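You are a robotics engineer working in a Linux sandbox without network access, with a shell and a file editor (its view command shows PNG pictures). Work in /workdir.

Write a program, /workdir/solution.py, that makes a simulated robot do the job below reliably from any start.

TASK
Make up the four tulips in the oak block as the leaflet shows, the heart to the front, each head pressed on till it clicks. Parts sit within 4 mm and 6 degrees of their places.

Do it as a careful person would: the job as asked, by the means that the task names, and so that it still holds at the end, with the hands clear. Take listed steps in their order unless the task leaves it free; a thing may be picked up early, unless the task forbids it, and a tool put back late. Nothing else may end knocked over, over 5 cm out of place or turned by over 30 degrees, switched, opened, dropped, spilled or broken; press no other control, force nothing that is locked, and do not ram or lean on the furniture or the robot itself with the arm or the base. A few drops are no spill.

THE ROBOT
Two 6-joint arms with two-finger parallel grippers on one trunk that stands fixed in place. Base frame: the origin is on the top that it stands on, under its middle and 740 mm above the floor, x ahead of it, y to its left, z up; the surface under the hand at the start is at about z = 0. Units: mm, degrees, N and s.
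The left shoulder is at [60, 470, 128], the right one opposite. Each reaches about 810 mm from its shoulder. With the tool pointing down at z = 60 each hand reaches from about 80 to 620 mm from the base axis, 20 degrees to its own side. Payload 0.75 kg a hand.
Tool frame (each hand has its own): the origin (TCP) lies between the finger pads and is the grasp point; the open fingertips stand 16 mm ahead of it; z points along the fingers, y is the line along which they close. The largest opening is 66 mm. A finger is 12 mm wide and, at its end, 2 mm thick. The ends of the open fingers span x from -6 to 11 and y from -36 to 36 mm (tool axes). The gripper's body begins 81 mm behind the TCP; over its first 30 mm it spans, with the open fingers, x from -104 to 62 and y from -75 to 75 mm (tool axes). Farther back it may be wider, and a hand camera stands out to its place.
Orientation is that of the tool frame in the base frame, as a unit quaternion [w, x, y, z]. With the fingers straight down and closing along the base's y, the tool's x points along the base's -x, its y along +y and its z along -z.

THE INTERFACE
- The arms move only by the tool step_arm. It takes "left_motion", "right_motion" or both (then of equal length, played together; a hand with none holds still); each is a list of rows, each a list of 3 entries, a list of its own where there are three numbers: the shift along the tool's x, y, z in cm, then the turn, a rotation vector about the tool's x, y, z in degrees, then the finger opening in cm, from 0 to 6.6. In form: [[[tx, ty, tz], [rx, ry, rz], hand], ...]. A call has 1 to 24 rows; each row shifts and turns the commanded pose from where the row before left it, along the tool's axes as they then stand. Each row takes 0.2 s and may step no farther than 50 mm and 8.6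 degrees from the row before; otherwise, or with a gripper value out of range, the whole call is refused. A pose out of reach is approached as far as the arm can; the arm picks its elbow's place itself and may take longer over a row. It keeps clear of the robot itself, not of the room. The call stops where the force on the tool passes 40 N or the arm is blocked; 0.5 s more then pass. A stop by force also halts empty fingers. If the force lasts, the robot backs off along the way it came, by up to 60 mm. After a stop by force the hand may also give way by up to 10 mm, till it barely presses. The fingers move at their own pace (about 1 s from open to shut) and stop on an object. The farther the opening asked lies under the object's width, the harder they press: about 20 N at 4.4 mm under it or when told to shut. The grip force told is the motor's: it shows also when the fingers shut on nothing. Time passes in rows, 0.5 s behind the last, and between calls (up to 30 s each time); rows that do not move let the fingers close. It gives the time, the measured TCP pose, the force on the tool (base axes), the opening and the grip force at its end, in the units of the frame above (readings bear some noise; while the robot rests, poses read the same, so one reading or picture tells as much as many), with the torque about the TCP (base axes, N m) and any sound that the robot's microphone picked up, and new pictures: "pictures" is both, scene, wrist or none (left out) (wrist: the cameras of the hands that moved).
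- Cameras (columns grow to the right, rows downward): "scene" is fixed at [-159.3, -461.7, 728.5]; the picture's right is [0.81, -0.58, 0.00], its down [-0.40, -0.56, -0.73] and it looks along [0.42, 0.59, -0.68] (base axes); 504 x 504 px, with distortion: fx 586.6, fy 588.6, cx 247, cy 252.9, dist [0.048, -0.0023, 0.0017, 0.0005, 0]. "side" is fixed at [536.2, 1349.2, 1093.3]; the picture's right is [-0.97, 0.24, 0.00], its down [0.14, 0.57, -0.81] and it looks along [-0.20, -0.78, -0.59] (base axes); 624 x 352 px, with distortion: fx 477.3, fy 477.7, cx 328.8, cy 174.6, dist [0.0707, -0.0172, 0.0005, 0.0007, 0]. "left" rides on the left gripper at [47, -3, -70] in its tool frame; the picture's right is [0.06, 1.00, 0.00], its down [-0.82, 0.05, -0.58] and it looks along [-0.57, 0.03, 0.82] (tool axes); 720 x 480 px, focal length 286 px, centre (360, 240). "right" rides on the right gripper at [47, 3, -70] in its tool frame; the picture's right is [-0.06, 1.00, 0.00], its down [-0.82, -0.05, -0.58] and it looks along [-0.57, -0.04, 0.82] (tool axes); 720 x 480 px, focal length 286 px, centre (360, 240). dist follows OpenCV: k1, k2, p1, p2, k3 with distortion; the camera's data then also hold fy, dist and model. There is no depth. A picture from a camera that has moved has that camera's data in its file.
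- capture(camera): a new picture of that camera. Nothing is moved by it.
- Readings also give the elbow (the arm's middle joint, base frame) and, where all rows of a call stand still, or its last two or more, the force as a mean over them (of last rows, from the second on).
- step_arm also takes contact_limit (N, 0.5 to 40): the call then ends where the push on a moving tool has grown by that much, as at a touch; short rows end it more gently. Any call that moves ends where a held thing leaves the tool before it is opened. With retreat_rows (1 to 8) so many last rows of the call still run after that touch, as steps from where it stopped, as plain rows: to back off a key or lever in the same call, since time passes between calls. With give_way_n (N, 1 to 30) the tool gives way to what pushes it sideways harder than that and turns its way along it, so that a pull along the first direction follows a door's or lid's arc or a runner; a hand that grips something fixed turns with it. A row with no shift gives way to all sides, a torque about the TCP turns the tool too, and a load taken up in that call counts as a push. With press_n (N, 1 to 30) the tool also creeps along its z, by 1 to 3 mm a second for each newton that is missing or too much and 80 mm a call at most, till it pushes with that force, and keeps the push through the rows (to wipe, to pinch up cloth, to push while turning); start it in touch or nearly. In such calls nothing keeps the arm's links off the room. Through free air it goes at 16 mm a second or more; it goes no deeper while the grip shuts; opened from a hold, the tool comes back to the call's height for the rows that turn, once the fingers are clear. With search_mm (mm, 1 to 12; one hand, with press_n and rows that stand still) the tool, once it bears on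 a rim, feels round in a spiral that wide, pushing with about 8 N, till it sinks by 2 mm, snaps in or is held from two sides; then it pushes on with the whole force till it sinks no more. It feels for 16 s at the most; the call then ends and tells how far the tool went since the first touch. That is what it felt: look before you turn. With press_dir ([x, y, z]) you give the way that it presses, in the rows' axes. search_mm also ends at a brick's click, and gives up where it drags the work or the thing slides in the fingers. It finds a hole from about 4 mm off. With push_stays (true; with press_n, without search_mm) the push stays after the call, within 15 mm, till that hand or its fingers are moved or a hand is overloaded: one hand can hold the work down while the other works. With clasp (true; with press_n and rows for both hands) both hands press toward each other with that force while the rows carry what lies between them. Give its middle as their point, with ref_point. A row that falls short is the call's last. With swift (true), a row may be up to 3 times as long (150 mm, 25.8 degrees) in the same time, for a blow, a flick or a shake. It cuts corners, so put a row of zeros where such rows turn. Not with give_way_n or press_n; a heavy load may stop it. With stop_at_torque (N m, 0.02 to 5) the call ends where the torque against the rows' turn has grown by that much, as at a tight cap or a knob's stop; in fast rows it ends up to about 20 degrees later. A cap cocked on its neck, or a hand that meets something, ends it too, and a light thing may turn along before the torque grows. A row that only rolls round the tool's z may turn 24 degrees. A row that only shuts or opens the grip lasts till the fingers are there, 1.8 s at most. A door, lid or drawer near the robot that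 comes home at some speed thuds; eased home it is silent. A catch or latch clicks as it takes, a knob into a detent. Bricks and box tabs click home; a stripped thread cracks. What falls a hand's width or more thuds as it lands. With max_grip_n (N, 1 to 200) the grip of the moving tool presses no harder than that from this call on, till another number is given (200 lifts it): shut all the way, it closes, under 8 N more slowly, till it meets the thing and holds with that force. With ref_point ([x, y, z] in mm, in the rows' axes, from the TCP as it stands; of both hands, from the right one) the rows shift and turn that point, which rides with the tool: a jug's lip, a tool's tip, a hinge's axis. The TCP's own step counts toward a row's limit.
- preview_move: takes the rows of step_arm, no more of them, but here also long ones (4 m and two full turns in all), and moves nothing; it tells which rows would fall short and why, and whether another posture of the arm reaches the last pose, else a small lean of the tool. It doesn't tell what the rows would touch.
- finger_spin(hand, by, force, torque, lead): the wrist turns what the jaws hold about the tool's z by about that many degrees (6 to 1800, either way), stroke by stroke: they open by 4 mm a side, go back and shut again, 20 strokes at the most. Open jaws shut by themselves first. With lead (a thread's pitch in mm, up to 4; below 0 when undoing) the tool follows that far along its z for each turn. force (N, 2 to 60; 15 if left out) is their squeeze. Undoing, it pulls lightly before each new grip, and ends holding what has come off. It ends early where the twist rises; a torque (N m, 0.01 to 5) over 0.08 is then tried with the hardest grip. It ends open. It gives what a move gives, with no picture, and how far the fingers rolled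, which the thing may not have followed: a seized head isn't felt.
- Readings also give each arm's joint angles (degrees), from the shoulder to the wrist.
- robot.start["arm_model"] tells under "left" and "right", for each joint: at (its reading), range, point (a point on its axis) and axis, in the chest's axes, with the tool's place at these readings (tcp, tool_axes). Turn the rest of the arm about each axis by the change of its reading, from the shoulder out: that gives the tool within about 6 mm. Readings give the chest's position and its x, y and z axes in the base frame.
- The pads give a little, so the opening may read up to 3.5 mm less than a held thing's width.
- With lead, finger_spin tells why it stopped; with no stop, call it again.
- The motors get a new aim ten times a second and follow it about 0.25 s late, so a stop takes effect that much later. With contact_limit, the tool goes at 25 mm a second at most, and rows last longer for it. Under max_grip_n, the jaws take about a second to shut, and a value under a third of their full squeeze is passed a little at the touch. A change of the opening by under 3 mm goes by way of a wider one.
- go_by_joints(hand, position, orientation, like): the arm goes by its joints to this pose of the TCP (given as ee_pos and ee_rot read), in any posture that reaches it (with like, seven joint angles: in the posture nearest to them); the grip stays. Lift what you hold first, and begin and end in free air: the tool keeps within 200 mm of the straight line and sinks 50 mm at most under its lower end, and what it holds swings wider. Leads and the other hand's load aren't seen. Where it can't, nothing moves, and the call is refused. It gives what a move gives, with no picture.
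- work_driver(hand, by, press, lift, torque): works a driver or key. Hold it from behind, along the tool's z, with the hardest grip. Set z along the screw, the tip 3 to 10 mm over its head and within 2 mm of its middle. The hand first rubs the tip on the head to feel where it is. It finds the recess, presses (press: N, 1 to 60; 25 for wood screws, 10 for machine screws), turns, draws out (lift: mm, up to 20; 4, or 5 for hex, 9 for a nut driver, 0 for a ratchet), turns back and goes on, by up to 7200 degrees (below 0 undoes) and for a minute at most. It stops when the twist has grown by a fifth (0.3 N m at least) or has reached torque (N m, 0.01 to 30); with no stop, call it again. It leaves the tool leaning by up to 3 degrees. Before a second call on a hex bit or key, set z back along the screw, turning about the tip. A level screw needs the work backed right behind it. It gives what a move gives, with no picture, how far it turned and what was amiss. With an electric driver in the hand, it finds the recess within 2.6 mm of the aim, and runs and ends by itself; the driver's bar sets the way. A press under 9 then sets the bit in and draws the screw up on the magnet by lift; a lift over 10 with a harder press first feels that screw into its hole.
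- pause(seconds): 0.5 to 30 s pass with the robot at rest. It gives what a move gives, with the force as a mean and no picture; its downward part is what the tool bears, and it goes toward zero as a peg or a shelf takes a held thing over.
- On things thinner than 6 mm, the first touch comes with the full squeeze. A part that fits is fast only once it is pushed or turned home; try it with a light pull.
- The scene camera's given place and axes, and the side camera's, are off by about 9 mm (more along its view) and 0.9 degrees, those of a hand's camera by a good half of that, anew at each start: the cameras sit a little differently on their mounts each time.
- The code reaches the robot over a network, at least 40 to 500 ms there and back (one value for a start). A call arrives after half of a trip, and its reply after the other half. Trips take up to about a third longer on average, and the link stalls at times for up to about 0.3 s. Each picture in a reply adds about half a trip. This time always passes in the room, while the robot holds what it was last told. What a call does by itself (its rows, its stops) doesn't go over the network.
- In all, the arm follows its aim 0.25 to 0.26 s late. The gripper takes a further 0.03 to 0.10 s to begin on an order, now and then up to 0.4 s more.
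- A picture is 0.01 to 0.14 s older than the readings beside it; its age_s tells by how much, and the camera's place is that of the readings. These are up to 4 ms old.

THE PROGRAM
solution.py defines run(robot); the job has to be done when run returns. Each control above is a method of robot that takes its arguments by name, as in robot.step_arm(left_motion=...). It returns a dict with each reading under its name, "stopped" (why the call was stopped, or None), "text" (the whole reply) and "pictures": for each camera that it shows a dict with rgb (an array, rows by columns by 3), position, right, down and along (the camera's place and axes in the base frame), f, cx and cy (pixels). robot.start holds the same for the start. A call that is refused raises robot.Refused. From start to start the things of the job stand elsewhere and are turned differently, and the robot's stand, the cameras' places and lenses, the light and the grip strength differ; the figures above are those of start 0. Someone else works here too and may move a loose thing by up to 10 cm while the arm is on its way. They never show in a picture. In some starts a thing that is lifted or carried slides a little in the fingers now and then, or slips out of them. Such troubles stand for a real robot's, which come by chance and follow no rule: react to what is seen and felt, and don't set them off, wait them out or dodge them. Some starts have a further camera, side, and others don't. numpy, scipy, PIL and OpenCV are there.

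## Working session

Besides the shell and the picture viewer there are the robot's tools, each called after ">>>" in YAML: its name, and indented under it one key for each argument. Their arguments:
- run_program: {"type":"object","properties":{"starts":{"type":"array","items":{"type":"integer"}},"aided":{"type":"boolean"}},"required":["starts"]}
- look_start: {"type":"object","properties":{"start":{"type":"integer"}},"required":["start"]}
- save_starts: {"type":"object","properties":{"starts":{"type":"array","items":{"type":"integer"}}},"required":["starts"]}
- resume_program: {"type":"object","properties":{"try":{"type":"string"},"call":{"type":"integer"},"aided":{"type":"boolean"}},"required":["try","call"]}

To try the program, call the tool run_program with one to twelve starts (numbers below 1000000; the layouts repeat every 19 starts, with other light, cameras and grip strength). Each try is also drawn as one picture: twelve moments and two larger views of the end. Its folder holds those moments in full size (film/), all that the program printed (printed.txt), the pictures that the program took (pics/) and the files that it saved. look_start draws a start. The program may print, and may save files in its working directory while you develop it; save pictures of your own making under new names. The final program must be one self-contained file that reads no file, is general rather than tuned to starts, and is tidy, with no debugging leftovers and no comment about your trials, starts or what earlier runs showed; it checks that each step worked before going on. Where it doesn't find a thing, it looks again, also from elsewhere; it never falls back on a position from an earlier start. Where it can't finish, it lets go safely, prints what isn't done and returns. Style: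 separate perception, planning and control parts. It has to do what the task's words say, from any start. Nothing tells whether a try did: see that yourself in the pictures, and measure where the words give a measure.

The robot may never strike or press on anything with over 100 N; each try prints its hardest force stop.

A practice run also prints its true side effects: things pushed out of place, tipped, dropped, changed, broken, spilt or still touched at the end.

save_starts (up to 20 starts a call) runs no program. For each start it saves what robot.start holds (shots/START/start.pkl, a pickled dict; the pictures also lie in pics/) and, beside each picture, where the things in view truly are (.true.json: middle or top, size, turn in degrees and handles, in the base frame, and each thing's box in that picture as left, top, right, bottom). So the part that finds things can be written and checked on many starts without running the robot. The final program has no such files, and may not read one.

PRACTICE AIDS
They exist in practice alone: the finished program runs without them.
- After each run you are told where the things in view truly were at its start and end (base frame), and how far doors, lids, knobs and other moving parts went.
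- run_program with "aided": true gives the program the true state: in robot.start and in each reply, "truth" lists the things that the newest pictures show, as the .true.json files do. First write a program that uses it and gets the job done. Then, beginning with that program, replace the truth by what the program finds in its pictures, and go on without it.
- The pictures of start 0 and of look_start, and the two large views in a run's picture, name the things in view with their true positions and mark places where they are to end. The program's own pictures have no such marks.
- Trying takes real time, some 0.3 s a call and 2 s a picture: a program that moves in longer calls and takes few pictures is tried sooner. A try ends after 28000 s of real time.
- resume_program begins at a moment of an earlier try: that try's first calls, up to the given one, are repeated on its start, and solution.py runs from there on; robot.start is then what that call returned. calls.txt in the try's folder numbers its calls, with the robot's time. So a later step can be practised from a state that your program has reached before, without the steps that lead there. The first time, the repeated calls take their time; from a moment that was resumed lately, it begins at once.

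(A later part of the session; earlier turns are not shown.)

>>> run_program:
  starts: [0,2,5,12]
  aided: true

```text
start 0: the program ran to its end; ended at 2108 s after 693 calls; force stops 1, the hardest at 40 N; side effects: none; picture: runs/019_start0/film.png
truly, at the start (base frame, mm): oak block middle [258.0, 71.0, 22.0], turned 62.0 degrees; short stem middle [261.0, 261.0, 21.0], turned -111.0 degrees; tulip leaf middle [342.0, -136.0, 51.0], turned -68.0 degrees; longest stem middle [290.0, 336.0, 21.0], turned -111.0 degrees; tulip leaf middle [367.0, -198.0, 51.0], turned -68.0 degrees; long stem middle [304.0, 373.0, 21.0], turned -111.0 degrees; tulip leaf middle [404.0, -112.0, 51.0], turned -68.0 degrees; shortest stem middle [275.0, 298.0, 21.0], turned -111.0 degrees; tulip leaf middle [430.0, -183.0, 14.0], turned -60.0 degrees; pink tulip head middle [232.0, -251.0, 39.0], turned 112.0 degrees; white tulip head middle [268.0, -165.0, 39.0], turned 112.0 degrees; yellow tulip head middle [207.0, -190.0, 39.0], turned 112.0 degrees; red tulip head middle [303.0, -243.0, 39.0], turned -132.0 degrees; peg board middle [311.0, -183.0, 13.0], turned -68.0 degrees; leaflet middle [548.0, 169.0, 133.0], turned -90.0 degrees; folded pink t-shirt middle [265.0, -420.0, 30.0], turned -89.0 degrees
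truly, at the end (base frame, mm): oak block middle [391.0, 104.0, 22.0], turned -89.0 degrees; short stem middle [390.0, 186.0, 93.0], turned -154.0 degrees; tulip leaf middle [402.0, 193.0, 84.0], turned -53.0 degrees; longest stem middle [388.0, 132.0, 118.0], turned -40.0 degrees; tulip leaf middle [368.0, -196.0, 51.0], turned -68.0 degrees; long stem middle [392.0, 77.0, 105.0], turned -55.0 degrees; tulip leaf middle [377.0, 138.0, 84.0], turned 64.0 degrees; shortest stem middle [394.0, 22.0, 80.0], turned -56.0 degrees; tulip leaf middle [405.0, 15.0, 84.0], turned -123.0 degrees; pink tulip head middle [233.0, -250.0, 39.0], turned 112.0 degrees; white tulip head middle [268.0, -173.0, 39.0], turned 111.0 degrees; yellow tulip head middle [208.0, -189.0, 39.0], turned 112.0 degrees; red tulip head middle [304.0, -242.0, 39.0], turned -133.0 degrees; folded pink t-shirt middle [265.0, -420.0, 30.0], turned -89.0 degrees; folded pink t-shirt middle [273.0, -417.0, 10.0], turned -91.0 degrees; stem rest middle [280.0, 319.0, 12.0], turned -111.0 degrees
Stopped because there is no room to grasp the leaf 3. Not done: leaf 3, the pink head, the white head, the red head, the yellow head, the last check of leaf 1, the last check of leaf 2, the last check of leaf 3, the last check of leaf 4.

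start 2: the program ran to its end; ended at 1880 s after 586 calls; force stops 0; side effects: none; picture: runs/019_start2/film.png
truly, at the start (base frame, mm): oak block middle [358.0, 13.0, 22.0], turned -71.0 degrees; short stem middle [254.0, 223.0, 21.0], turned -109.0 degrees; tulip leaf middle [414.0, -188.0, 17.0], turned -96.0 degrees; longest stem middle [281.0, 298.0, 21.0], turned -109.0 degrees; tulip leaf middle [434.0, -245.0, 51.0], turned -91.0 degrees; long stem middle [294.0, 336.0, 21.0], turned -109.0 degrees; tulip leaf middle [500.0, -180.0, 51.0], turned -91.0 degrees; shortest stem middle [268.0, 260.0, 21.0], turned -109.0 degrees; tulip leaf middle [499.0, -246.0, 51.0], turned -91.0 degrees; pink tulip head middle [288.0, -243.0, 39.0], turned 89.0 degrees; white tulip head middle [355.0, -177.0, 39.0], turned 89.0 degrees; yellow tulip head middle [289.0, -177.0, 39.0], turned 89.0 degrees; red tulip head middle [354.0, -243.0, 39.0], turned 89.0 degrees; peg board middle [388.0, -211.0, 13.0], turned -91.0 degrees; leaflet middle [595.0, 119.0, 133.0], turned -89.0 degrees; stem rest middle [272.0, 281.0, 12.0], turned -109.0 degrees
truly, at the end (base frame, mm): oak block middle [359.0, 0.0, 22.0], turned -89.0 degrees; short stem middle [359.0, 83.0, 93.0], turned -67.0 degrees; tulip leaf middle [394.0, 65.0, 48.0], turned 106.0 degrees; longest stem middle [360.0, 25.0, 118.0], turned -56.0 degrees; tulip leaf middle [434.0, -245.0, 51.0], turned -91.0 degrees; long stem middle [360.0, -27.0, 105.0], turned -55.0 degrees; tulip leaf middle [500.0, -180.0, 51.0], turned -91.0 degrees; shortest stem middle [360.0, -81.0, 80.0], turned -94.0 degrees; tulip leaf middle [500.0, -246.0, 51.0], turned -91.0 degrees; pink tulip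 head middle [288.0, -242.0, 39.0], turned 89.0 degrees; white tulip head middle [355.0, -177.0, 39.0], turned 90.0 degrees; yellow tulip head middle [289.0, -176.0, 39.0], turned 89.0 degrees; red tulip head middle [354.0, -243.0, 39.0], turned 89.0 degrees; folded pink t-shirt middle [315.0, -470.0, 30.0], turned -89.0 degrees; stem rest middle [271.0, 280.0, 12.0], turned -109.0 degrees; folded pink t-shirt middle [323.0, -467.0, 10.0], turned -91.0 degrees
Stopped because the leaf 4 is not to be found. Not done: leaf 1, leaf 2, leaf 4, leaf 3, the pink head, the white head, the red head, the yellow head, the last check of leaf 1, the last check of leaf 2, the last check of leaf 3, the last check of leaf 4.

start 5: the program ran to its end; ended at 3739 s after 1316 calls; force stops 0; side effects: none; picture: runs/019_start5/film.png
truly, at the start (base frame, mm): oak block middle [363.0, 60.0, 22.0], turned -105.0 degrees; short stem middle [355.0, 259.0, 21.0], turned -83.0 degrees; tulip leaf middle [414.0, -195.0, 51.0], turned -108.0 degrees; longest stem middle [345.0, 338.0, 21.0], turned -83.0 degrees; tulip leaf middle [385.0, -283.0, 12.0], turned -13.0 degrees; long stem middle [340.0, 378.0, 21.0], turned -83.0 degrees; tulip leaf middle [476.0, -216.0, 51.0], turned -108.0 degrees; shortest stem middle [350.0, 299.0, 21.0], turned -83.0 degrees; tulip leaf middle [456.0, -279.0, 51.0], turned -108.0 degrees; pink tulip head middle [255.0, -212.0, 39.0], turned 72.0 degrees; white tulip head middle [355.0, -183.0, 39.0], turned -47.0 degrees; yellow tulip head middle [276.0, -149.0, 39.0], turned 72.0 degrees; red tulip head middle [318.0, -248.0, 39.0], turned -39.0 degrees; peg board middle [360.0, -211.0, 13.0], turned -108.0 degrees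; leaflet middle [610.0, 118.0, 133.0], turned -91.0 degrees; stem rest middle [345.0, 319.0, 12.0], turned -83.0 degrees
truly, at the end (base frame, mm): oak block middle [351.0, 0.0, 22.0], turned -92.0 degrees; short stem middle [356.0, 82.0, 93.0], turned -72.0 degrees; tulip leaf middle [336.0, -34.0, 84.0], turned 119.0 degrees; longest stem middle [351.0, 29.0, 118.0], turned -40.0 degrees; tulip leaf middle [367.0, 89.0, 84.0], turned -57.0 degrees; long stem middle [348.0, -27.0, 105.0], turned -82.0 degrees; tulip leaf middle [357.0, -91.0, 85.0], turned -133.0 degrees; shortest stem middle [348.0, -81.0, 80.0], turned -124.0 degrees; tulip leaf middle [340.0, 37.0, 84.0], turned 57.0 degrees; pink tulip head middle [358.0, 83.0, 196.0], turned 162.0 degrees; white tulip head middle [349.0, 33.0, 247.0], turned -101.0 degrees; yellow tulip head middle [345.0, -28.0, 221.0], turned 112.0 degrees; red tulip head middle [347.0, -82.0, 171.0], turned -42.0 degrees; folded pink t-shirt middle [315.0, -470.0, 30.0], turned -89.0 degrees; stem rest middle [345.0, 317.0, 12.0], turned -82.0 degrees; folded pink t-shirt middle [323.0, -467.0, 10.0], turned -91.0 degrees
The four tulips are made up.

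start 12: the program ran to its end; ended at 2490 s after 883 calls; force stops 0; side effects: none; picture: runs/019_start12/film.png
truly, at the start (base frame, mm): oak block middle [309.0, 5.0, 22.0], turned -100.0 degrees; short stem middle [192.0, 180.0, 21.0], turned -73.0 degrees; tulip leaf middle [301.0, -238.0, 51.0], turned -72.0 degrees; longest stem middle [169.0, 256.0, 21.0], turned -73.0 degrees; tulip leaf middle [322.0, -300.0, 51.0], turned -72.0 degrees; long stem middle [158.0, 295.0, 21.0], turned -73.0 degrees; tulip leaf middle [363.0, -217.0, 51.0], turned -72.0 degrees; shortest stem middle [181.0, 218.0, 21.0], turned -73.0 degrees; tulip leaf middle [384.0, -279.0, 51.0], turned -72.0 degrees; pink tulip head middle [184.0, -346.0, 39.0], turned 109.0 degrees; white tulip head middle [225.0, -262.0, 39.0], turned 109.0 degrees; yellow tulip head middle [163.0, -283.0, 39.0], turned 109.0 degrees; red tulip head middle [248.0, -305.0, 39.0], turned -68.0 degrees; leaflet middle [561.0, 67.0, 133.0], turned -87.0 degrees; stem rest middle [172.0, 237.0, 12.0], turned -73.0 degrees; peg board middle [267.0, -283.0, 13.0], turned -71.0 degrees
truly, at the end (base frame, mm): oak block middle [354.0, 3.0, 22.0], turned -90.0 degrees; short stem middle [355.0, 83.0, 93.0], turned -144.0 degrees; tulip leaf middle [341.0, -31.0, 84.0], turned 123.0 degrees; longest stem middle [352.0, 32.0, 118.0], turned -114.0 degrees; tulip leaf middle [366.0, -88.0, 84.0], turned -127.0 degrees; long stem middle [353.0, -25.0, 105.0], turned -95.0 degrees; tulip leaf middle [341.0, 39.0, 84.0], turned 59.0 degrees; shortest stem middle [355.0, -79.0, 80.0], turned -112.0 degrees; tulip leaf middle [366.0, 91.0, 85.0], turned -55.0 degrees; pink tulip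 head middle [356.0, 80.0, 196.0], turned -14.0 degrees; white tulip head middle [349.0, 34.0, 245.0], turned 179.0 degrees; yellow tulip head middle [350.0, -27.0, 220.0], turned 68.0 degrees; red tulip head middle [356.0, -82.0, 171.0], turned 139.0 degrees; peg board middle [267.0, -283.0, 13.0], turned -71.0 degrees; folded pink t-shirt middle [265.0, -520.0, 30.0], turned -89.0 degrees; folded pink t-shirt middle [273.0, -517.0, 10.0], turned -91.0 degrees
The four tulips are made up.
```

View /workdir/runs/019_start12/film.png

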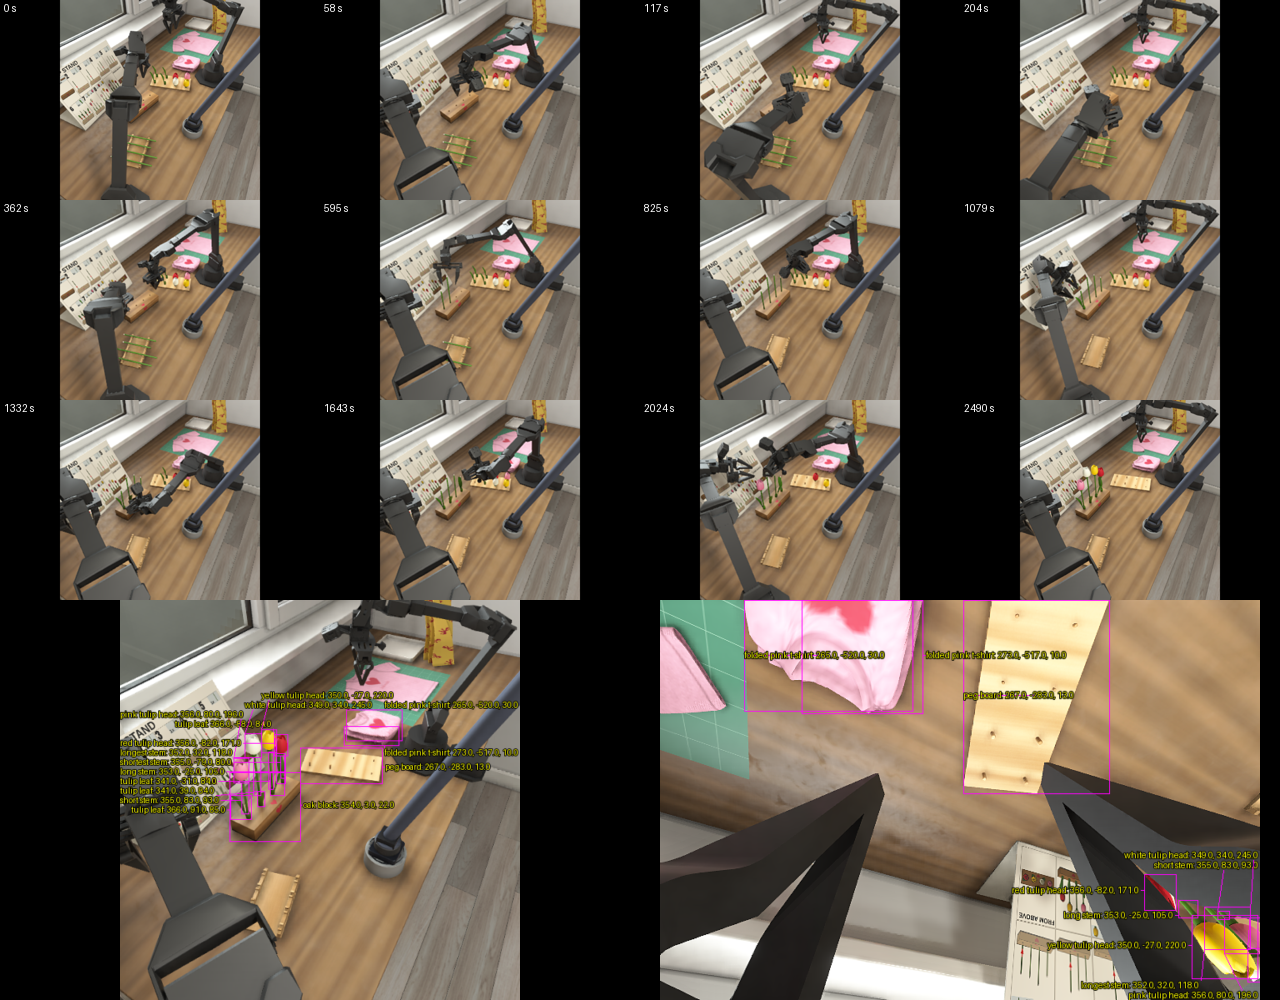

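```bash
cd /workdir && for s in 0 2 5 12; do echo == $s; grep -E "SETBACK|CHECKPOINT|CRASH|end cpu" runs/019_start$s/notes.txt | cut -c1-170; done
```

```text
== 0
80 t259 CHECKPOINT looking over the table
89 t321 SETBACK turn_block [] stopped in row 3 (left hand): the force on the tool passed its limit at 40 N (the readings are from after the stop); the commanded pose is n
143 t534 CHECKPOINT turning the block
173 t616 CHECKPOINT stem 1
206 t710 CHECKPOINT stem 2
240 t802 CHECKPOINT stem 3
277 t904 CHECKPOINT stem 4
412 t1321 CHECKPOINT leaf 1
496 t1512 SETBACK thread_leaf [1] the leaf 2 would not go on
602 t1821 CHECKPOINT leaf 2
692 t2096 CHECKPOINT leaf 4
692 t2096 SETBACK thread_leaf [2] there is no room to grasp the leaf 3
692 t2096 SETBACK thread_leaf [2] there is no room to grasp the leaf 3
692 t2096 SETBACK thread_leaf [2] there is no room to grasp the leaf 3
692 t2096 SETBACK thread_leaf [2] there is no room to grasp the leaf 3
692 t2096 SETBACK thread_leaf [2] there is no room to grasp the leaf 3
692 t2096 SETBACK thread_leaf [2] there is no room to grasp the leaf 3
693 t2108 end cpu 580.87 wall 2838.69
== 2
75 t233 CHECKPOINT looking over the table
103 t346 CHECKPOINT turning the block
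135 t428 CHECKPOINT stem 1
165 t512 CHECKPOINT stem 2
197 t604 CHECKPOINT stem 3
234 t712 CHECKPOINT stem 4
252 t768 SETBACK thread_leaf [0] the leaf 4 has turned in the fingers
305 t927 SETBACK thread_leaf [0] the leaf 4 is not in its place
384 t1191 SETBACK thread_leaf [0] the leaf 4 is not to be found
451 t1418 SETBACK thread_leaf [0] the leaf 4 is not to be found
518 t1646 SETBACK thread_leaf [0] the leaf 4 is not to be found
585 t1875 SETBACK thread_leaf [0] the leaf 4 is not to be found
586 t1880 end cpu 124.18 wall 2050.28
== 5
75 t218 CHECKPOINT looking over the table
102 t324 CHECKPOINT turning the block
134 t401 CHECKPOINT stem 1
152 t450 SETBACK insert_stem [1] the 211 mm stem has turned in the fingers
174 t506 CHECKPOINT stem 2
216 t611 CHECKPOINT stem 3
261 t728 CHECKPOINT stem 4
347 t982 CHECKPOINT leaf 1
443 t1244 CHECKPOINT leaf 2
585 t1660 CHECKPOINT leaf 4
644 t1819 CHECKPOINT leaf 3
669 t1876 SETBACK press_head [0] the right arm can't reach a pose
706 t1968 CHECKPOINT the pink head
710 t1978 SETBACK press_head [1] the white head is no longer where it was
805 t2198 SETBACK press_head [1] the white head sat too high
827 t2250 SETBACK press_head [1] the white head sat too high
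835 t2275 CHECKPOINT the white head
883 t2394 CHECKPOINT the red head
926 t2501 CHECKPOINT the yellow head
938 t2543 CHECKPOINT the last check of leaf 1
948 t2579 CHECKPOINT the last check of leaf 2
958 t2610 CHECKPOINT the last check of leaf 3
1142 t3180 SETBACK thread_leaf [3] leaf 4 could not be pointed the right way
1315 t3734 CHECKPOINT the last check of leaf 4
1316 t3739 end cpu 186.72 wall 4169.30
== 12
100 t292 CHECKPOINT looking over the table
124 t394 CHECKPOINT turning the block
167 t522 CHECKPOINT stem 1
199 t601 CHECKPOINT stem 2
231 t686 CHECKPOINT stem 3
280 t810 CHECKPOINT stem 4
400 t1175 CHECKPOINT leaf 1
467 t1368 CHECKPOINT leaf 2
571 t1673 CHECKPOINT leaf 4
617 t1802 CHECKPOINT leaf 3
674 t1932 CHECKPOINT the pink head
727 t2052 CHECKPOINT the white head
767 t2154 CHECKPOINT the red head
814 t2266 CHECKPOINT the yellow head
848 t2369 CHECKPOINT the last check of leaf 1
856 t2396 CHECKPOINT the last check of leaf 2
868 t2433 CHECKPOINT the last check of leaf 3
882 t2486 CHECKPOINT the last check of leaf 4
883 t2490 end cpu 176.67 wall 2943.60
```

```bash
cd /workdir && awk '$1>=280 && $1<=400' runs/019_start12/notes.txt | grep -v settle | cut -c1-175
```

```text
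280 t810 stem excess -0.00
280 t810 CHECKPOINT stem 4
280 t810 grasp [[-10.69, right, leaf 3, [9.00, 45, 160, 12, 3.05]]]
285 t836 again 0.84 0.38 T[ 368.3 -280.7   12.9] z[0.04 0.02 1.  ] x[ 0.95  0.31 -0.04]
288 t842 gripped 13.00 [-0.21 -0.59  0.1 ]
290 t847 way 5.02 10.00 127.00 [ 74.8   44.53  39.03 -40.99  77.3   67.17]
296 t870 watch -108.00 70.00 [  20.78   13.    101.29   72.66   79.5  -112.2 ]
298 t873 held 0.85 [ 1.02 -0.    0.09] [-0.63  2.38 -8.05]
298 t873 off [-1.39 -1.44  9.38] 6.15 T[349.3  86.6 173.6] z[-0. -0.  1.] x[1. 0. 0.]
301 t877 held 0.87 [ 0.09 -0.06 -0.03] [ 0.4  -0.04  0.71]
301 t877 off [ 0.   -0.35  9.88] 0.57 T[349.5  86.6 173.5] z[0. 0. 1.] x[ 1.  0. -0.]
303 t880 held 0.88 [-0.01 -0.01  0.05] [0.1  0.21 0.14]
303 t880 off [-0.06 -0.08  3.42] 0.30 T[349.4  86.5 173.4] z[-0.  0.  1.] x[ 1. -0.  0.]
304 t882 lower 0 [ 0.2  -0.24  0.78] [ 4.  14.9  3.9]
305 t884 lower 3 [-0.3  -0.22 -2.46] [2.3 6.5 0.9]
306 t886 lower 6 [-0.19 -0.12 -6.46] [ 0.9  3.8 -0.3]
307 t888 lower 9 [-0.22 -0.08 -9.51] [1.8 6.9 0.4]
308 t890 lower 13 [ -0.18  -0.02 -12.95] [ 2.4 11.2  2.3]
310 t896 down [   1.01    0.34 -120.33] [0.  0.9 1.7]
323 t929 leaf 0 -174.82 0.82 -150.14 0.82 -89.96 T[349.9  86.1  45.1] z[-0.06 -0.05  1.  ] x[-0.87 -0.5  -0.07]
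323 t929 truth leaf [341.00, 77.00, 85.00] dir -150.00 tilt 4
323 t929 swing -174.82 left 65.00 25.14 -33.14
333 t964 collar 13.40
334 t969 swung [-0.9  -0.29 -0.06] -33.10 13.30 [0.6 0.5 0.5]
338 t979 collar 13.50
339 t983 swung [ 0.4  -0.98  0.24] -33.08 13.40 [-0.1 -0.6  0.5]
343 t993 collar 13.50
344 t998 swung [0.2  0.47 0.29] -32.89 13.40 [-0.2  2.   0.2]
357 t1038 leaf 0 -3.87 0.83 39.20 0.84 -89.67 T[350.  85.  46.] z[0.04 0.06 1.  ] x[ 0.77  0.63 -0.07]
357 t1038 truth leaf [366.00, 93.00, 85.00] dir 40.00 tilt 5
357 t1038 swing -3.87 left 65.00 -2.06 -5.94
363 t1054 collar 12.90
364 t1056 swung [0.89 0.28 0.57] -5.62 12.80 [-1.3 -1.8  0.6]
379 t1108 leaf 0 11.25 0.90 23.93 0.81 -89.82 T[350.3  85.6  46.5] z[0.06 0.05 1.  ] x[ 0.91  0.4  -0.08]
379 t1108 truth leaf [368.00, 90.00, 85.00] dir 25.00 tilt 5
379 t1108 swing 11.25 left 65.00 -9.63 1.63
385 t1123 collar 13.30
386 t1125 swung [0.3  0.13 1.27] 1.45 13.20 [-0.1  4.8  0. ]
400 t1175 leaf 0 1.55 0.88 33.54 0.86 -89.91 T[350.   84.9  46.2] z[0.05 0.04 1.  ] x[ 0.83  0.55 -0.07]
400 t1175 truth leaf [367.00, 91.00, 85.00] dir 34.00 tilt 4
400 t1175 CHECKPOINT leaf 1
400 t1175 grasp [[-4.86, right, leaf 1, [11.00, 38, -180, 9, 2.18]]]
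```

```bash
cd /workdir && cat w/s2_parts.py
```

```text
# =============================================================================================
# Perception: the loose parts
# =============================================================================================

def outline(view, pose, solids, spacing=3.0):
    """Points on the outline that convex solids have together in a picture, and its outward normals."""
    points, pixels, normals, owners, hulls = [], [], [], [], []
    for k, solid in enumerate(solids):
        corners = view.project(place(pose, solid))
        order = cv2.convexHull(corners.astype(np.float32), returnPoints=False).ravel()
        order = np.r_[order, order[0]]
        sides = np.diff(corners[order], axis=0)
        outward = unit(sides[:, ::-1] * (1, -1))
        walked = np.r_[0.0, np.cumsum(length(sides))]
        stops = np.linspace(0.0, walked[-1], int(min(walked[-1] / spacing, 150)) + 4)[:-1] + 0.01
        side = np.minimum(np.searchsorted(walked, stops) - 1, len(sides) - 1)
        share = ((stops - walked[side]) / (length(sides[side]) + 1e-9))[:, None]
        points.append(solid[order[side]] * (1 - share) + solid[order[side + 1]] * share)
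        pixels.append(corners[order[side]] + sides[side] * share)
        normals.append(outward[side])
        owners.append(np.full(len(stops), k))
        hulls.append((outward, (outward * corners[order[:-1]]).sum(1)))
    points, pixels, normals, owners = map(np.concatenate, (points, pixels, normals, owners))
    free = view.pick(view.open, pixels) & ((place(pose, points) - view.eye) @ view.camera[:3, 2] > 20)
    for k, (outward, limits) in enumerate(hulls):
        free &= (owners == k) | (((pixels + 0.8 * normals) @ outward.T - limits).max(1) > 0)
    return points[free], normals[free]


def green_edge(inside, outside):
    """Weighs the steps from a green part to something else."""
    return np.clip(greenness(inside) / 0.04, 0, 1) * np.clip((0.08 - greenness(outside)) / 0.06, 0, 1)


def is_green(colour):
    return greenness(colour) > 0.03


def paleness(colour):
    """0 on wood and coloured things, rising to 1 on white ones."""
    brightest = colour.max(-1)
    return np.clip((colour.min(-1) / (brightest + 1.0) - 0.62) / 0.25, 0, 1) * np.clip((brightest - 70.0) / 40.0, 0, 1)


def petal_likeness(name, colour):
    """How much pixel values look like petals of this colour, from 0 to 1. Glints count a little."""
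    red, green, blue = np.moveaxis(colour + 6.0, -1, 0)
    reddish = (green < 0.48 * red) & (blue < 0.52 * red) & (blue > 0.72 * green)
    pinkish = (blue - green > 0.02 * red) & (green < 0.93 * red) & (red > 60) & ~reddish
    yellowish = (blue < 0.45 * green + np.maximum(green - 215.0, 0.0) * 1.5) & (green > 0.66 * red) & (green < 1.03 * red)
    if name == "white":
        return paleness(colour) * ~pinkish
    own = {"red": reddish + 0.4 * pinkish, "pink": pinkish + 0.4 * reddish, "yellow": yellowish}[name]
    return np.maximum(own, 0.5 * paleness(colour) * (red > 230))


def green_mask(view):
    """The pixels of green parts, without their glints and bores."""
    mask = cv2.morphologyEx(is_green(view.colour).astype(np.uint8), cv2.MORPH_CLOSE, np.ones((2, 2), np.uint8))
    _, labels, stats, _ = cv2.connectedComponentsWithStats(1 - mask, connectivity=4)
    return (mask > 0) | (stats[:, cv2.CC_STAT_AREA] < 150)[labels]


class Silhouettes:
    """Several pictures' green masks, as maps of the distance to their outlines."""

    def __init__(self, views):
        self.views, self.maps = views, []
        for view in views:
            mask = green_mask(view)
            outside, inside = (cv2.distanceTransform(some.astype(np.uint8), cv2.DIST_L2, 5)
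                               for some in (~mask, mask | ~view.open))
            self.maps.append(np.where(view.open, np.where(mask, 0.5 - inside, outside - 0.5), np.nan))

    def excess(self, centres, radii):
        """For each picture, how far balls stand out of the mask; nan where they are hidden."""
        for view, distances in zip(self.views, self.maps):
            depths = (centres - view.eye) @ view.camera[:3, 2]
            yield view.pick(distances, view.project(centres)) * np.where(depths > 20, depths, np.nan) / view.focal + radii

    def costs(self, poses, probes):
        """How badly a part at each of these poses would fill the masks; about 0.4 if it is there."""
        centres = np.einsum("nij,kj->nki", poses[:, :3, :3], probes[:, :3]) + poses[:, None, :3, 3]
        costs = [np.where(np.isnan(excess), 1.3, np.clip(excess, 0, 4) + 0.4 * np.clip(-excess, 0, 5))
                 for excess in self.excess(centres, probes[:, 3])]
        return np.mean(costs, (0, 2))

    def seeds(self, radius, heights, region, count):
        """Places in a region where a ball of this radius fits into the masks."""
        points = []
        for view, distances in zip(self.views, self.maps):
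            inside = np.nan_to_num(-distances).astype(np.float32)
            ridge = (inside >= cv2.dilate(inside, np.ones((5, 5), np.uint8)) - 0.3) & (inside > 0.4 * radius)
            pixels = np.argwhere(ridge)[:, ::-1]
            pixels = pixels[region(view.on_level(pixels, 15.0))]
            pixels = pixels[::max(1, len(pixels) // 600)]
            points += [view.on_level(pixels, height) for height in heights]
        points = np.vstack(points)
        poses = np.tile(np.eye(4), (len(points), 1, 1))
        poses[:, :3, 3] = points
        costs = self.costs(poses, balls((0, 0, 0), radius))
        return points[spread_out(points, costs, 0.6 * radius, count, 2.5)]

    def improve(self, pose, probes, spread, pivot=None):
        """A random search round a pose; returns the best pose and its cost."""
        random = np.random.default_rng(0)
        pivot = shifted(pose, pose[:3, :3] @ probes[0, :3]) if pivot is None else pivot
        spread = np.array(spread, float)
        changes = np.zeros((1, 6))
        for shrink in (1.0, 0.6, 0.35, 0.2, 0.1):
            changes = np.vstack([changes, changes[random.integers(len(changes), size=700)]
                                 + random.normal(size=(700, 6)) * spread * shrink])
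            poses = pivot @ screws(changes) @ inverse(pivot) @ pose
            costs = self.costs(poses, probes) + 0.01 * ((changes / spread) ** 2).sum(1)
            order = np.argsort(costs)
            changes = changes[order[:10]]
        return poses[order[0]], costs[order[0]]


def screws(sixes):
    poses = np.tile(np.eye(4), (len(sixes), 1, 1))
    poses[:, :3, :3] = Rotation.from_rotvec(sixes[:, :3], degrees=True).as_matrix()
    poses[:, :3, 3] = sixes[:, 3:]
    return poses


def spread_out(points, costs, spacing, count, limit):
    """The numbers of the cheapest points that lie apart from each other."""
    order, chosen = np.argsort(costs), []
    order = order[costs[order] < limit]
    while len(order) and len(chosen) < count:
        chosen.append(order[0])
        order = order[length(points[order] - points[order[0]]) > spacing]
    return np.array(chosen, int)


def attitudes(tilts, spacing, spins):
    """Axes that lean by each of these tilts to all sides, with each of these spins."""
    return np.array([turn(np.cross(Z, heading(side)) * tilt) @ turn(Z * spin) for tilt in tilts for spin in spins
                     for side in np.linspace(0, 360, int(360 * math.sin(math.radians(tilt)) / spacing) + 2)[1:]])


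def fit_part(views, part, pose, spread, reaches=(5, 3, 2), pivot=None):
    """Fits a part's outline to the edges in the pictures."""

    def petal_edge(inside, outside):
        return np.maximum(green_edge(inside, outside), np.clip(4 * (petal_likeness(part.colour, inside) - petal_likeness(part.colour, outside)), 0, 1))

    def observe(pose, reach):
        marks, sought = [], 0
        for view in views:
            points, normals = outline(view, pose, part.solids)
            sought += len(points)
            if len(points) and part.colour == "green":
                marks.append(find_edges(view, pose, points, normals, reach, green_edge))
            elif len(points):
                # Petals are uneven, so their marks count for less than the socket's.
                some = find_edges(view, pose, points, normals, reach + 1.5 * view.scale(pose[:3, 3]), petal_edge)
                weights = np.where(length(some.points[:, :2]) < SOCKET_RADIUS + 0.1, 1.0, 0.4 / view.scale(pose[:3, 3]))
                marks.append(some._replace(normals=some.normals * weights[:, None]))
        return marks, sought

    return fit_pose(pose, observe, spread, reaches, pivot)


def around(spot, radius):
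    """A test for points that lie within this distance of a spot on the table."""
    return lambda points: length(points[:, :2] - np.asarray(spot)[:2]) < radius


def find_leaves(views, region, count):
    """Looks for leaves that stand or lie in a region; returns the good fits, the best first."""
    leaf, silhouettes = Leaf(0), Silhouettes(views)
    collar = frame(origin=Z * COLLAR_HEIGHT / 2)
    seeds = silhouettes.seeds(COLLAR_RADIUS, np.arange(5.0, 34.0, 2.0), region, 25 * count)
    standing, lying = attitudes([0], 9, range(0, 360, 10)), attitudes(range(60, 111, 10), 9, range(0, 360, 24))
    signature = leaf.probes[[0, -1, -5, -6], :3]
    guesses = []
    for seed, axes in itertools.product(seeds, (standing, lying)):
        poses = np.tile(frame(origin=seed), (len(axes), 1, 1))
        poses[:, :3, :3] = axes
        poses = poses @ inverse(collar)
        for probes, keep in ((leaf.probes[-6:-4], 250), (leaf.probes, 8)):
            costs = silhouettes.costs(poses, probes)
            order = np.argsort(costs)[:keep]
            poses, costs = poses[order], costs[order]
        guesses += zip(poses, costs)

    def distinct(guesses, spacing, most):
        keys = np.array([place(pose, signature).ravel() for pose, _ in guesses])
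        return [guesses[k][0] for k in spread_out(keys, np.array([cost for _, cost in guesses]), spacing, most, 2.6)]

    def is_new(pose):
        spine = np.vstack([Z * 9, BLADE_SECTIONS[2::2, 1]])
        return all(np.sort(length(place(pose, spine)[:, None] - place(fit.pose, spine)).min(1))[1] > 7 for fit in found)

    found = []
    for _ in range(count + 2):
        tried = distinct(guesses, 14.0, 8)
        rough = [silhouettes.improve(pose, leaf.probes, [5, 5, 14, 2, 2, 2], pose @ collar) for pose in tried]
        rough = [(pose, cost) for pose, cost in rough if is_new(pose) and place(pose, leaf.bulk[:, :3])[:, 2].min() > -7]
        fits = [fit_part(views, leaf, pose, [3, 3, 6, 2, 2, 2], pivot=pose @ collar) for pose in distinct(rough, 6.0, 4)]
        for fit in sorted(fits, key=lambda fit: -fit.support):
            if fit.support > 0.55 and sum(len(marks.points) > 12 for marks in fit.marks) >= 2 and is_new(fit.pose):
                found.append(fit)
        guesses = [(pose, cost) for pose, cost in guesses if is_new(pose) and not any(pose is other for other in tried)]
        if len(found) >= count:
            break
    return sorted(found, key=lambda fit: -fit.support)[:count]


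def find_head(views, head, region):
    """Looks for a head that stands or lies in a region; returns its fit or None."""
    images = [np.where(view.open, petal_likeness(head.colour, view.colour), np.nan) for view in views]
    grid = box_corners(np.arange(0.0, 700.0, 4.0), np.arange(-600.0, 600.0, 4.0), (17.0, 28.0, 39.0))
    grid, scores, middle = grid[region(grid)], 0.0, frame(origin=head.probes[2, :3])
    circle = np.array([heading(angle)[:2] for angle in range(0, 360, 36)])
    for view, image in zip(views, images):
        pixels, scales = view.project(grid)[:, None], view.focal / length(grid - view.eye)[:, None, None]
        inner, outer = (np.nan_to_num(view.pick(image, pixels + scales * ring), nan=0.3).mean(1)
                        for ring in (np.vstack([circle * 13, circle[::2] * 6]), circle * 31))
        scores = scores + (inner - outer) / len(views)

    def contrast(pose):
        """How much more like petals the pictures are just inside the head's outline than outside."""
        steps = [np.zeros(20)]
        for view, image in zip(views, images):
            points, normals = outline(view, pose, head.solids, 8.0)
            pixels, band = view.project(place(pose, points)), 3.5 * view.scale(pose[:3, 3]) * normals
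            green = is_green(view.pick(view.colour, pixels - band))
            steps.append(np.where(points[:, 2] < SOCKET_HEIGHT - 1.1, 2.0 * green,
                                  view.pick(image, pixels - band) - view.pick(image, pixels + band)))
        return np.nanmean(np.concatenate(steps))

    fits = []
    for seed in grid[spread_out(grid, -scores, 25.0, 2, -0.15)]:
        lying = max((frame(axes, seed) @ inverse(middle) for axes in attitudes((80, 95), 15, [0])), key=contrast)
        for pose in (frame(origin=seed) @ inverse(middle), lying):
            fits.append(fit_part(views, head, pose, [3, 3, 0.01, 3, 3, 3], (8, 5, 3, 2), pose @ middle))
    fits = [fit._replace(support=contrast(fit.pose)) for fit in fits]
    return max((fit for fit in fits if fit.support > 0.15), key=lambda fit: fit.support, default=None)


def trace_stem(view, pose):
    """Where the green begins and ends along a line's z axis, and how white it is beyond each end."""
    stations = np.arange(-260.0, 260.0, 0.5)
    points = place(pose, stations[:, None] * Z)
    colours, seen = view.sample(view.colour, view.project(points)), view.shows(points)
    green = cv2.medianBlur((is_green(colours) & seen).astype(np.uint8)[None], 9)[0]
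    green = cv2.morphologyEx(green[None], cv2.MORPH_CLOSE, np.ones((1, 41), np.uint8))[0]
    middle = len(stations) // 2
    first, last = middle - np.argmin(green[middle::-1]), middle + np.argmin(green[middle:])
    if first < 20 or last > len(stations) - 20 or not (seen[first - 12:first].all() and seen[last:last + 12].all()):
        return None
    whiteness = [colours[k + 2:k + 9, 2].mean() for k in (first - 10, last)]
    return stations[first], stations[last], whiteness


def find_stems(views, stems):
    """The poses of those of these stems that lie in the pictures."""
    found, silhouettes = {}, Silhouettes(views)
    for view in views:
        _, labels, stats, _ = cv2.connectedComponentsWithStats((green_mask(view) & view.open).astype(np.uint8))
        for label in np.flatnonzero(stats[1:, 2:4].max(1) > 50) + 1:
            points = view.on_level(np.argwhere(labels == label)[:, ::-1], 14.0)
            middle = points.mean(0)
            _, sizes, (direction, _, _) = np.linalg.svd(points - middle, full_matrices=False)
            size = np.ptp(points @ direction)
            if not 90 < size < 260 or sizes[1] > 0.07 * sizes[0] or any(
                    length(place(inverse(fit.pose), middle)[:2]) < 15 for fit in found.values()):
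                continue
            piece, line = Stem(0.8 * size), frame(turn_onto(Z, direction), middle)
            back = frame(origin=-Z * piece.shoulder / 2)
            heights = np.arange(3.0, 50.0, 2.0)
            guesses = np.array([frame(line[:3, :3], view.on_level(view.project(middle), z)) @ back for z in heights])
            guess = guesses[(silhouettes.costs(guesses, piece.probes) - 0.3 * np.isin(heights, (3, 21))).argmin()]
            guess, _ = silhouettes.improve(guess, piece.probes, [1, 1, 0.01, 1, 1, 0.01], guess @ inverse(back))
            line = fit_part(views, piece, guess, [0.3, 0.3, 0.01, 0.4, 0.4, 0.01], pivot=guess @ inverse(back)).pose @ inverse(back)
            traces = [trace for trace in (trace_stem(other, line) for other in views) if trace]
            if not traces:
                continue
            first, last, (white_first, white_last) = (np.median(some, 0) for some in zip(*traces))
            stem = min(stems, key=lambda stem: abs(stem.shoulder - (last - first)))
            if abs(stem.shoulder - (last - first)) < 8 and abs(white_first - white_last) > 12:
                pose = line @ frame(turn(X * (0 if white_last > white_first else 180)), Z * (first + last) / 2)
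                pose = pose @ frame(origin=-Z * stem.shoulder / 2)
                fit = fit_part(views, stem, pose, [0.1, 0.1, 0.01, 0.3, 0.3, 2], (3, 2))
                if fit.support > 0.5:
                    found[stem] = fit
    return found


def rim_contrast(views, images, corners, poses, band):
    """For a polygon at each of these poses, how much higher the images are just inside its rim than outside."""
    points, directions = rim_of(corners, 28.0)
    inward = np.cross(unit(np.cross(corners[1] - corners[0], corners[2] - corners[1])), directions)
    inner, outer = (np.einsum("nij,kj->nki", poses[:, :3, :3], points + inward * side) + poses[:, None, :3, 3]
                    for side in (band, -band))
    total, count = 0.0, 1.0
    for view, image in zip(views, images):
        image = np.where(view.open, image, np.nan)
        contrast = view.pick(image, view.project(inner)) - view.pick(image, view.project(outer))
        total, count = total + np.clip(np.nan_to_num(contrast), -1, 1), count + np.isfinite(contrast)
    return (total / count).mean(1)


def find_leaflet(views):
    """The pose of the leaflet's foot, or None."""
    sheet = rectangle(LEAFLET_HEIGHT / 2, LEAFLET_HALF) + X * LEAFLET_HEIGHT / 2
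    sheet = place(frame(turn(Y * (LEAFLET_LEAN - 90.0))), sheet)
    images = [paleness(view.colour) for view in views]
    guess, spans = flat_frame(490, 80, 0), (12.0, 100.0, 220.0)
    for band in (12.0, 5.0, 2.0):
        steps = np.array([band / 4.5, band, band])
        grid = box_corners(*(np.arange(-span, span + 0.1, step) for span, step in zip(spans, steps)))
        poses = guess @ screws(np.pad(grid, ((0, 0), (2, 1))))
        scores = rim_contrast(views, images, sheet, poses, band)
        guess, spans = poses[scores.argmax()], steps * 1.6
    return guess if scores.max() > 0.04 else None


def find_board(views, feet):
    """The peg board's pose, from the feet of parts of which some stand on its pegs; or None."""
    poses, matches = [], []
    for (a, b), (c, d) in itertools.product(itertools.combinations(feet, 2), itertools.permutations(PEGS, 2)):
        yaw = wrap(bearing(b - a) - bearing(d - c))
        if abs(length((b - a)[:2]) - length(d - c)) < 4 and abs(yaw) <= 90:
            pose = flat_frame(0, 0, yaw)
            pose[:3, 3] = (a + b) / 2 - place(pose, (c + d) / 2)
            pose[2, 3] = np.clip(np.median(feet[:, 2]) - BOARD_TOP, -3, 3)
            gaps = length((place(pose, PEGS)[:, None] - feet)[..., :2]).min(0)
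            poses.append(pose)
            matches.append(np.clip(1.0 - gaps / 8.0, 0, 1).sum())
    if not poses:
        return None
    images = [3.0 * np.log(view.colour[..., 0] + 20.0) for view in views]
    scores = rim_contrast(views, images, rectangle(*BOARD_HALF, BOARD_TOP), np.array(poses), 5.0)
    return poses[(scores + 0.15 * np.array(matches)).argmax()]


# =============================================================================================
# Perception: a part in the hand, and the place that it is to go on
# =============================================================================================

def triangulate(views, pixels):
    """The point that the pictures show at these pixels. Their cameras are then made to agree on it."""
    across = [np.eye(3) - np.outer(ray, ray) for ray in (view.rays(pixel) for view, pixel in zip(views, pixels))]
    point = np.linalg.solve(sum(across), sum(some @ view.eye for some, view in zip(across, views)))
    point = point - across[0] @ (point - views[0].eye)
    for view, pixel in zip(views[1:], pixels[1:]):
        view.align(point, pixel)
    return point


def hole_pixel(view, guess):
    """The middle of the hole that shows near a point of the block's top, or None."""
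    steps = np.arange(-16.0, 16.1, 0.2)
    pixels = view.project(guess + box_corners(steps, steps, [0.0]).reshape(len(steps), len(steps), 3))
    colours = view.sample(view.colour, pixels)
    hidden = cv2.dilate((is_green(colours) | ~view.pick(view.open, pixels)).astype(np.uint8), np.ones((7, 7), np.uint8)) > 0
    wood = cv2.medianBlur(colours.astype(np.uint8), 81)
    shades = np.log((colours + 15.0) / (wood + 15.0)) * ~hidden[..., None]
    dark = np.clip(-shades[..., :2].mean(-1), 0, 0.4)
    spots = (cv2.GaussianBlur(dark, (0, 0), 11) - cv2.GaussianBlur(dark, (0, 0), 32))[22:-22, 22:-22]
    if spots.max() < 0.025:
        return None
    # Light may fall on the hole's wall, so its extent is that of all that differs from the wood.
    offsets = np.dstack(np.indices(dark.shape)) - 22 - np.unravel_index(spots.argmax(), spots.shape)
    differs = np.where(hidden, 0.4, np.clip(np.abs(shades).max(-1) / spots.max() * 1.2, 0, 1)).astype(np.float32)
    disc = np.clip(4.6 - length(np.dstack(np.meshgrid(steps, steps))), 0, 0.6).astype(np.float32)
    scores = cv2.filter2D(differs, -1, disc) * (length(offsets) < 13)
    pixel = pixels.reshape(-1, 2)[scores.argmax()]
    return pixel if view.shows(view.on_level(pixel, guess[2]) + lathe((0, 3.0))).all() else None


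def find_hole(views, guess):
    """A frame at the mouth of a hole, with z up; None unless all pictures show it."""
    pixels = [hole_pixel(view, guess[:3, 3]) for view in views]
    if any(pixel is None for pixel in pixels):
        return None
    return frame(origin=triangulate(views, pixels))


def green_end(view, pose, reach):
    """The pixel where a stem ends that lies below this frame's origin, along its z; or None."""
    stations = np.arange(-reach - 4.0, reach + 4.0, 0.1)
    points = place(pose, stations[:, None] * Z)
    sideways = unit(np.cross(pose[:3, 2], pose[:3, 3] - view.eye))
    colours = sum(view.sample(view.colour, view.project(points + sideways * k)) for k in (-0.8, 0.0, 0.8)) / 3
    green = np.clip(greenness(colours) / 0.06, 0, 1)
    best = np.argmax(np.cumsum(green - 0.5)[40:-25]) + 40
    if green[best - 40:best].mean() < 0.7 or green[best:best + 25].mean() > 0.4 or not view.shows(points[best - 20:best + 20]).all():
        return None
    # Seen from above, the foot of the pin hides the middle of the stem's end.
    elevation = math.radians(90.0 - angle_between(pose[:3, 2], view.eye - points[best]))
    return view.project(points[best] + pose[:3, 2] * PIN_RADIUS * math.tan(elevation))


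def find_shoulder(views, stem):
    """A frame on the line of a standing stem's upper part, about where its pin begins; or None."""
    piece = Stem(50.0)
    pose = stem.pose @ frame(origin=Z * (stem.size - piece.size))
    pivot = pose @ frame(origin=Z * (piece.shoulder - 12.0))
    pose, _ = Silhouettes(views).improve(pose, piece.probes[:-1], [0.7, 0.7, 0.01, 3.5, 3.5, 0.01], pivot)
    fit = fit_sides(views, pose, 5.0, piece.shoulder - 4.0, [1, 1, 0.01, 2, 2, 0.01])
    return fit.pose @ frame(origin=Z * piece.shoulder) if fit.support > 0.35 else None


def find_stem_top(views, stem):
    """A frame at the tip of a standing stem's pin, with z along the stem; or None."""
    shoulder = find_shoulder(views, stem)
    pixels = [None if shoulder is None else green_end(view, shoulder, 6.0) for view in views]
    if any(pixel is None for pixel in pixels):
        return None
    return frame(shoulder[:3, :3], triangulate(views, pixels)) @ frame(origin=Z * PIN_LENGTH)


def stem_excess(view, stem):
    """How much higher a stem stands in its hole than it should; None if its end isn't seen."""
    shoulder = find_shoulder([view], stem)
    pixel = None if shoulder is None else green_end(view, shoulder @ frame(origin=Z * 12), 19.0)
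    if pixel is None:
        return None
    heights = np.arange(-12.0, 36.0, 0.2)
    return heights[length(view.project(place(shoulder, heights[:, None] * Z)) - pixel).argmin()]


def fit_sides(views, pose, low, high, spread, reaches=(6, 3, 2)):
    """Fits the two sides of a stem between two heights."""

    def observe(pose, reach):
        marks, sought = [], 0
        for view in views:
            sideways = unit(np.cross(Z, place(inverse(pose), view.eye)))
            spine = along(Z * low, Z * high, 1.5)
            points = np.vstack([spine + sideways * STEM_RADIUS, spine - sideways * STEM_RADIUS])
            outward = unit(view.project(place(pose, points)) - view.project(place(pose, points * Z)))
            normals = line_normals(view, pose, points, Z)
            normals *= np.sign((normals * outward).sum(1))[:, None]
            seen = view.shows(place(pose, points))
            sought += seen.sum()
            if seen.any():
                marks.append(find_edges(view, pose, points[seen], normals[seen], reach, green_edge))
        return marks, sought

    return fit_pose(pose, observe, spread, reaches, pose @ frame(origin=Z * (low + high) / 2))


def find_held(views, part, guess, pads, play):
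    """Fits a part that sits between the pads, which are at the origin of that frame (tool axes).

    play tells how far it may be from the guess: 1 after a grasp, less where it was seen a moment ago.
    """
    spread = np.array([1.5, 6.0, 8.0 if isinstance(part, Leaf) else 1.5, 3.0, 1.0, 3.0]) * play
    if part.colour == "green":
        guess, _ = Silhouettes(views).improve(guess, part.probes, spread, pads)
    return fit_part(views, part, guess, np.maximum(spread, 1.0), (12, 6, 3, 2), pads)


def find_again(view, part):
    """Fits a part to one close picture, which tells little about how far off it is."""
    middle = place(part.pose, part.probes[0, :3])
    pivot = frame(turn_onto(Z, middle - view.eye), middle)
    guess = part.pose
    if part.colour == "green":
        guess, _ = Silhouettes([view]).improve(guess, part.probes, [0.3, 0.3, 1, 3, 3, 0.01], pivot)
    return fit_part([view], part, guess, [0.2, 0.2, 1, 3, 3, 0.05], (8, 4, 2), pivot)


def fit_closely(views, part, pose, spread):
    """Fits a part to close pictures, whose cameras are then made to agree on its place."""
    fit = fit_part(views, part, pose, spread, (8, 5))
    for _ in range(2):
        middle = fit.pose @ frame(origin=part.probes[:, :3].mean(0))
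        for view in views:
            alone = fit_part([view], part, fit.pose, [0.01, 0.01, 0.01, 1, 1, 1], (4, 2), middle).pose
            view.align(middle[:3, 3], view.project(place(alone, part.probes[:, :3].mean(0))))
        fit = fit_part(views, part, fit.pose, spread, (4, 2, 2), middle)
    return fit


def find_threaded_leaf(views, hole, highest):
    """Fits the leaf that is on the stem in this hole, at whatever height and heading; or None."""
    leaf, silhouettes = Leaf(0), Silhouettes(views)
    grid = box_corners(np.arange(0.0, highest, 4.0), range(0, 360, 8), [0.0])
    guesses = np.array([hole @ flat_frame(0, 0, yaw, height) @ frame(turn(Y * 3)) for height, yaw, _ in grid])
    costs = silhouettes.costs(guesses, leaf.probes[6:]) + 0.3 * (grid[:, 0] > 0)
    tips = guesses[:, :3, 3] + 30 * guesses[:, :3, 0]
    fits = []
    for guess in guesses[spread_out(tips, costs, 16.0, 3, 4.0)]:
        guess, _ = silhouettes.improve(guess, leaf.probes, [1.5, 1.5, 6, 1.5, 1.5, 1])
        fits.append(fit_part(views, leaf, guess, [2, 2, 8, 2, 2, 1.5], (8, 5, 3)))
    fit = fits and fit_closely(views, leaf, max(fits, key=lambda fit: fit.support).pose, [2, 2, 8, 2, 2, 1.5])
    return fit if fit and fit.support > 0.4 else None
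```

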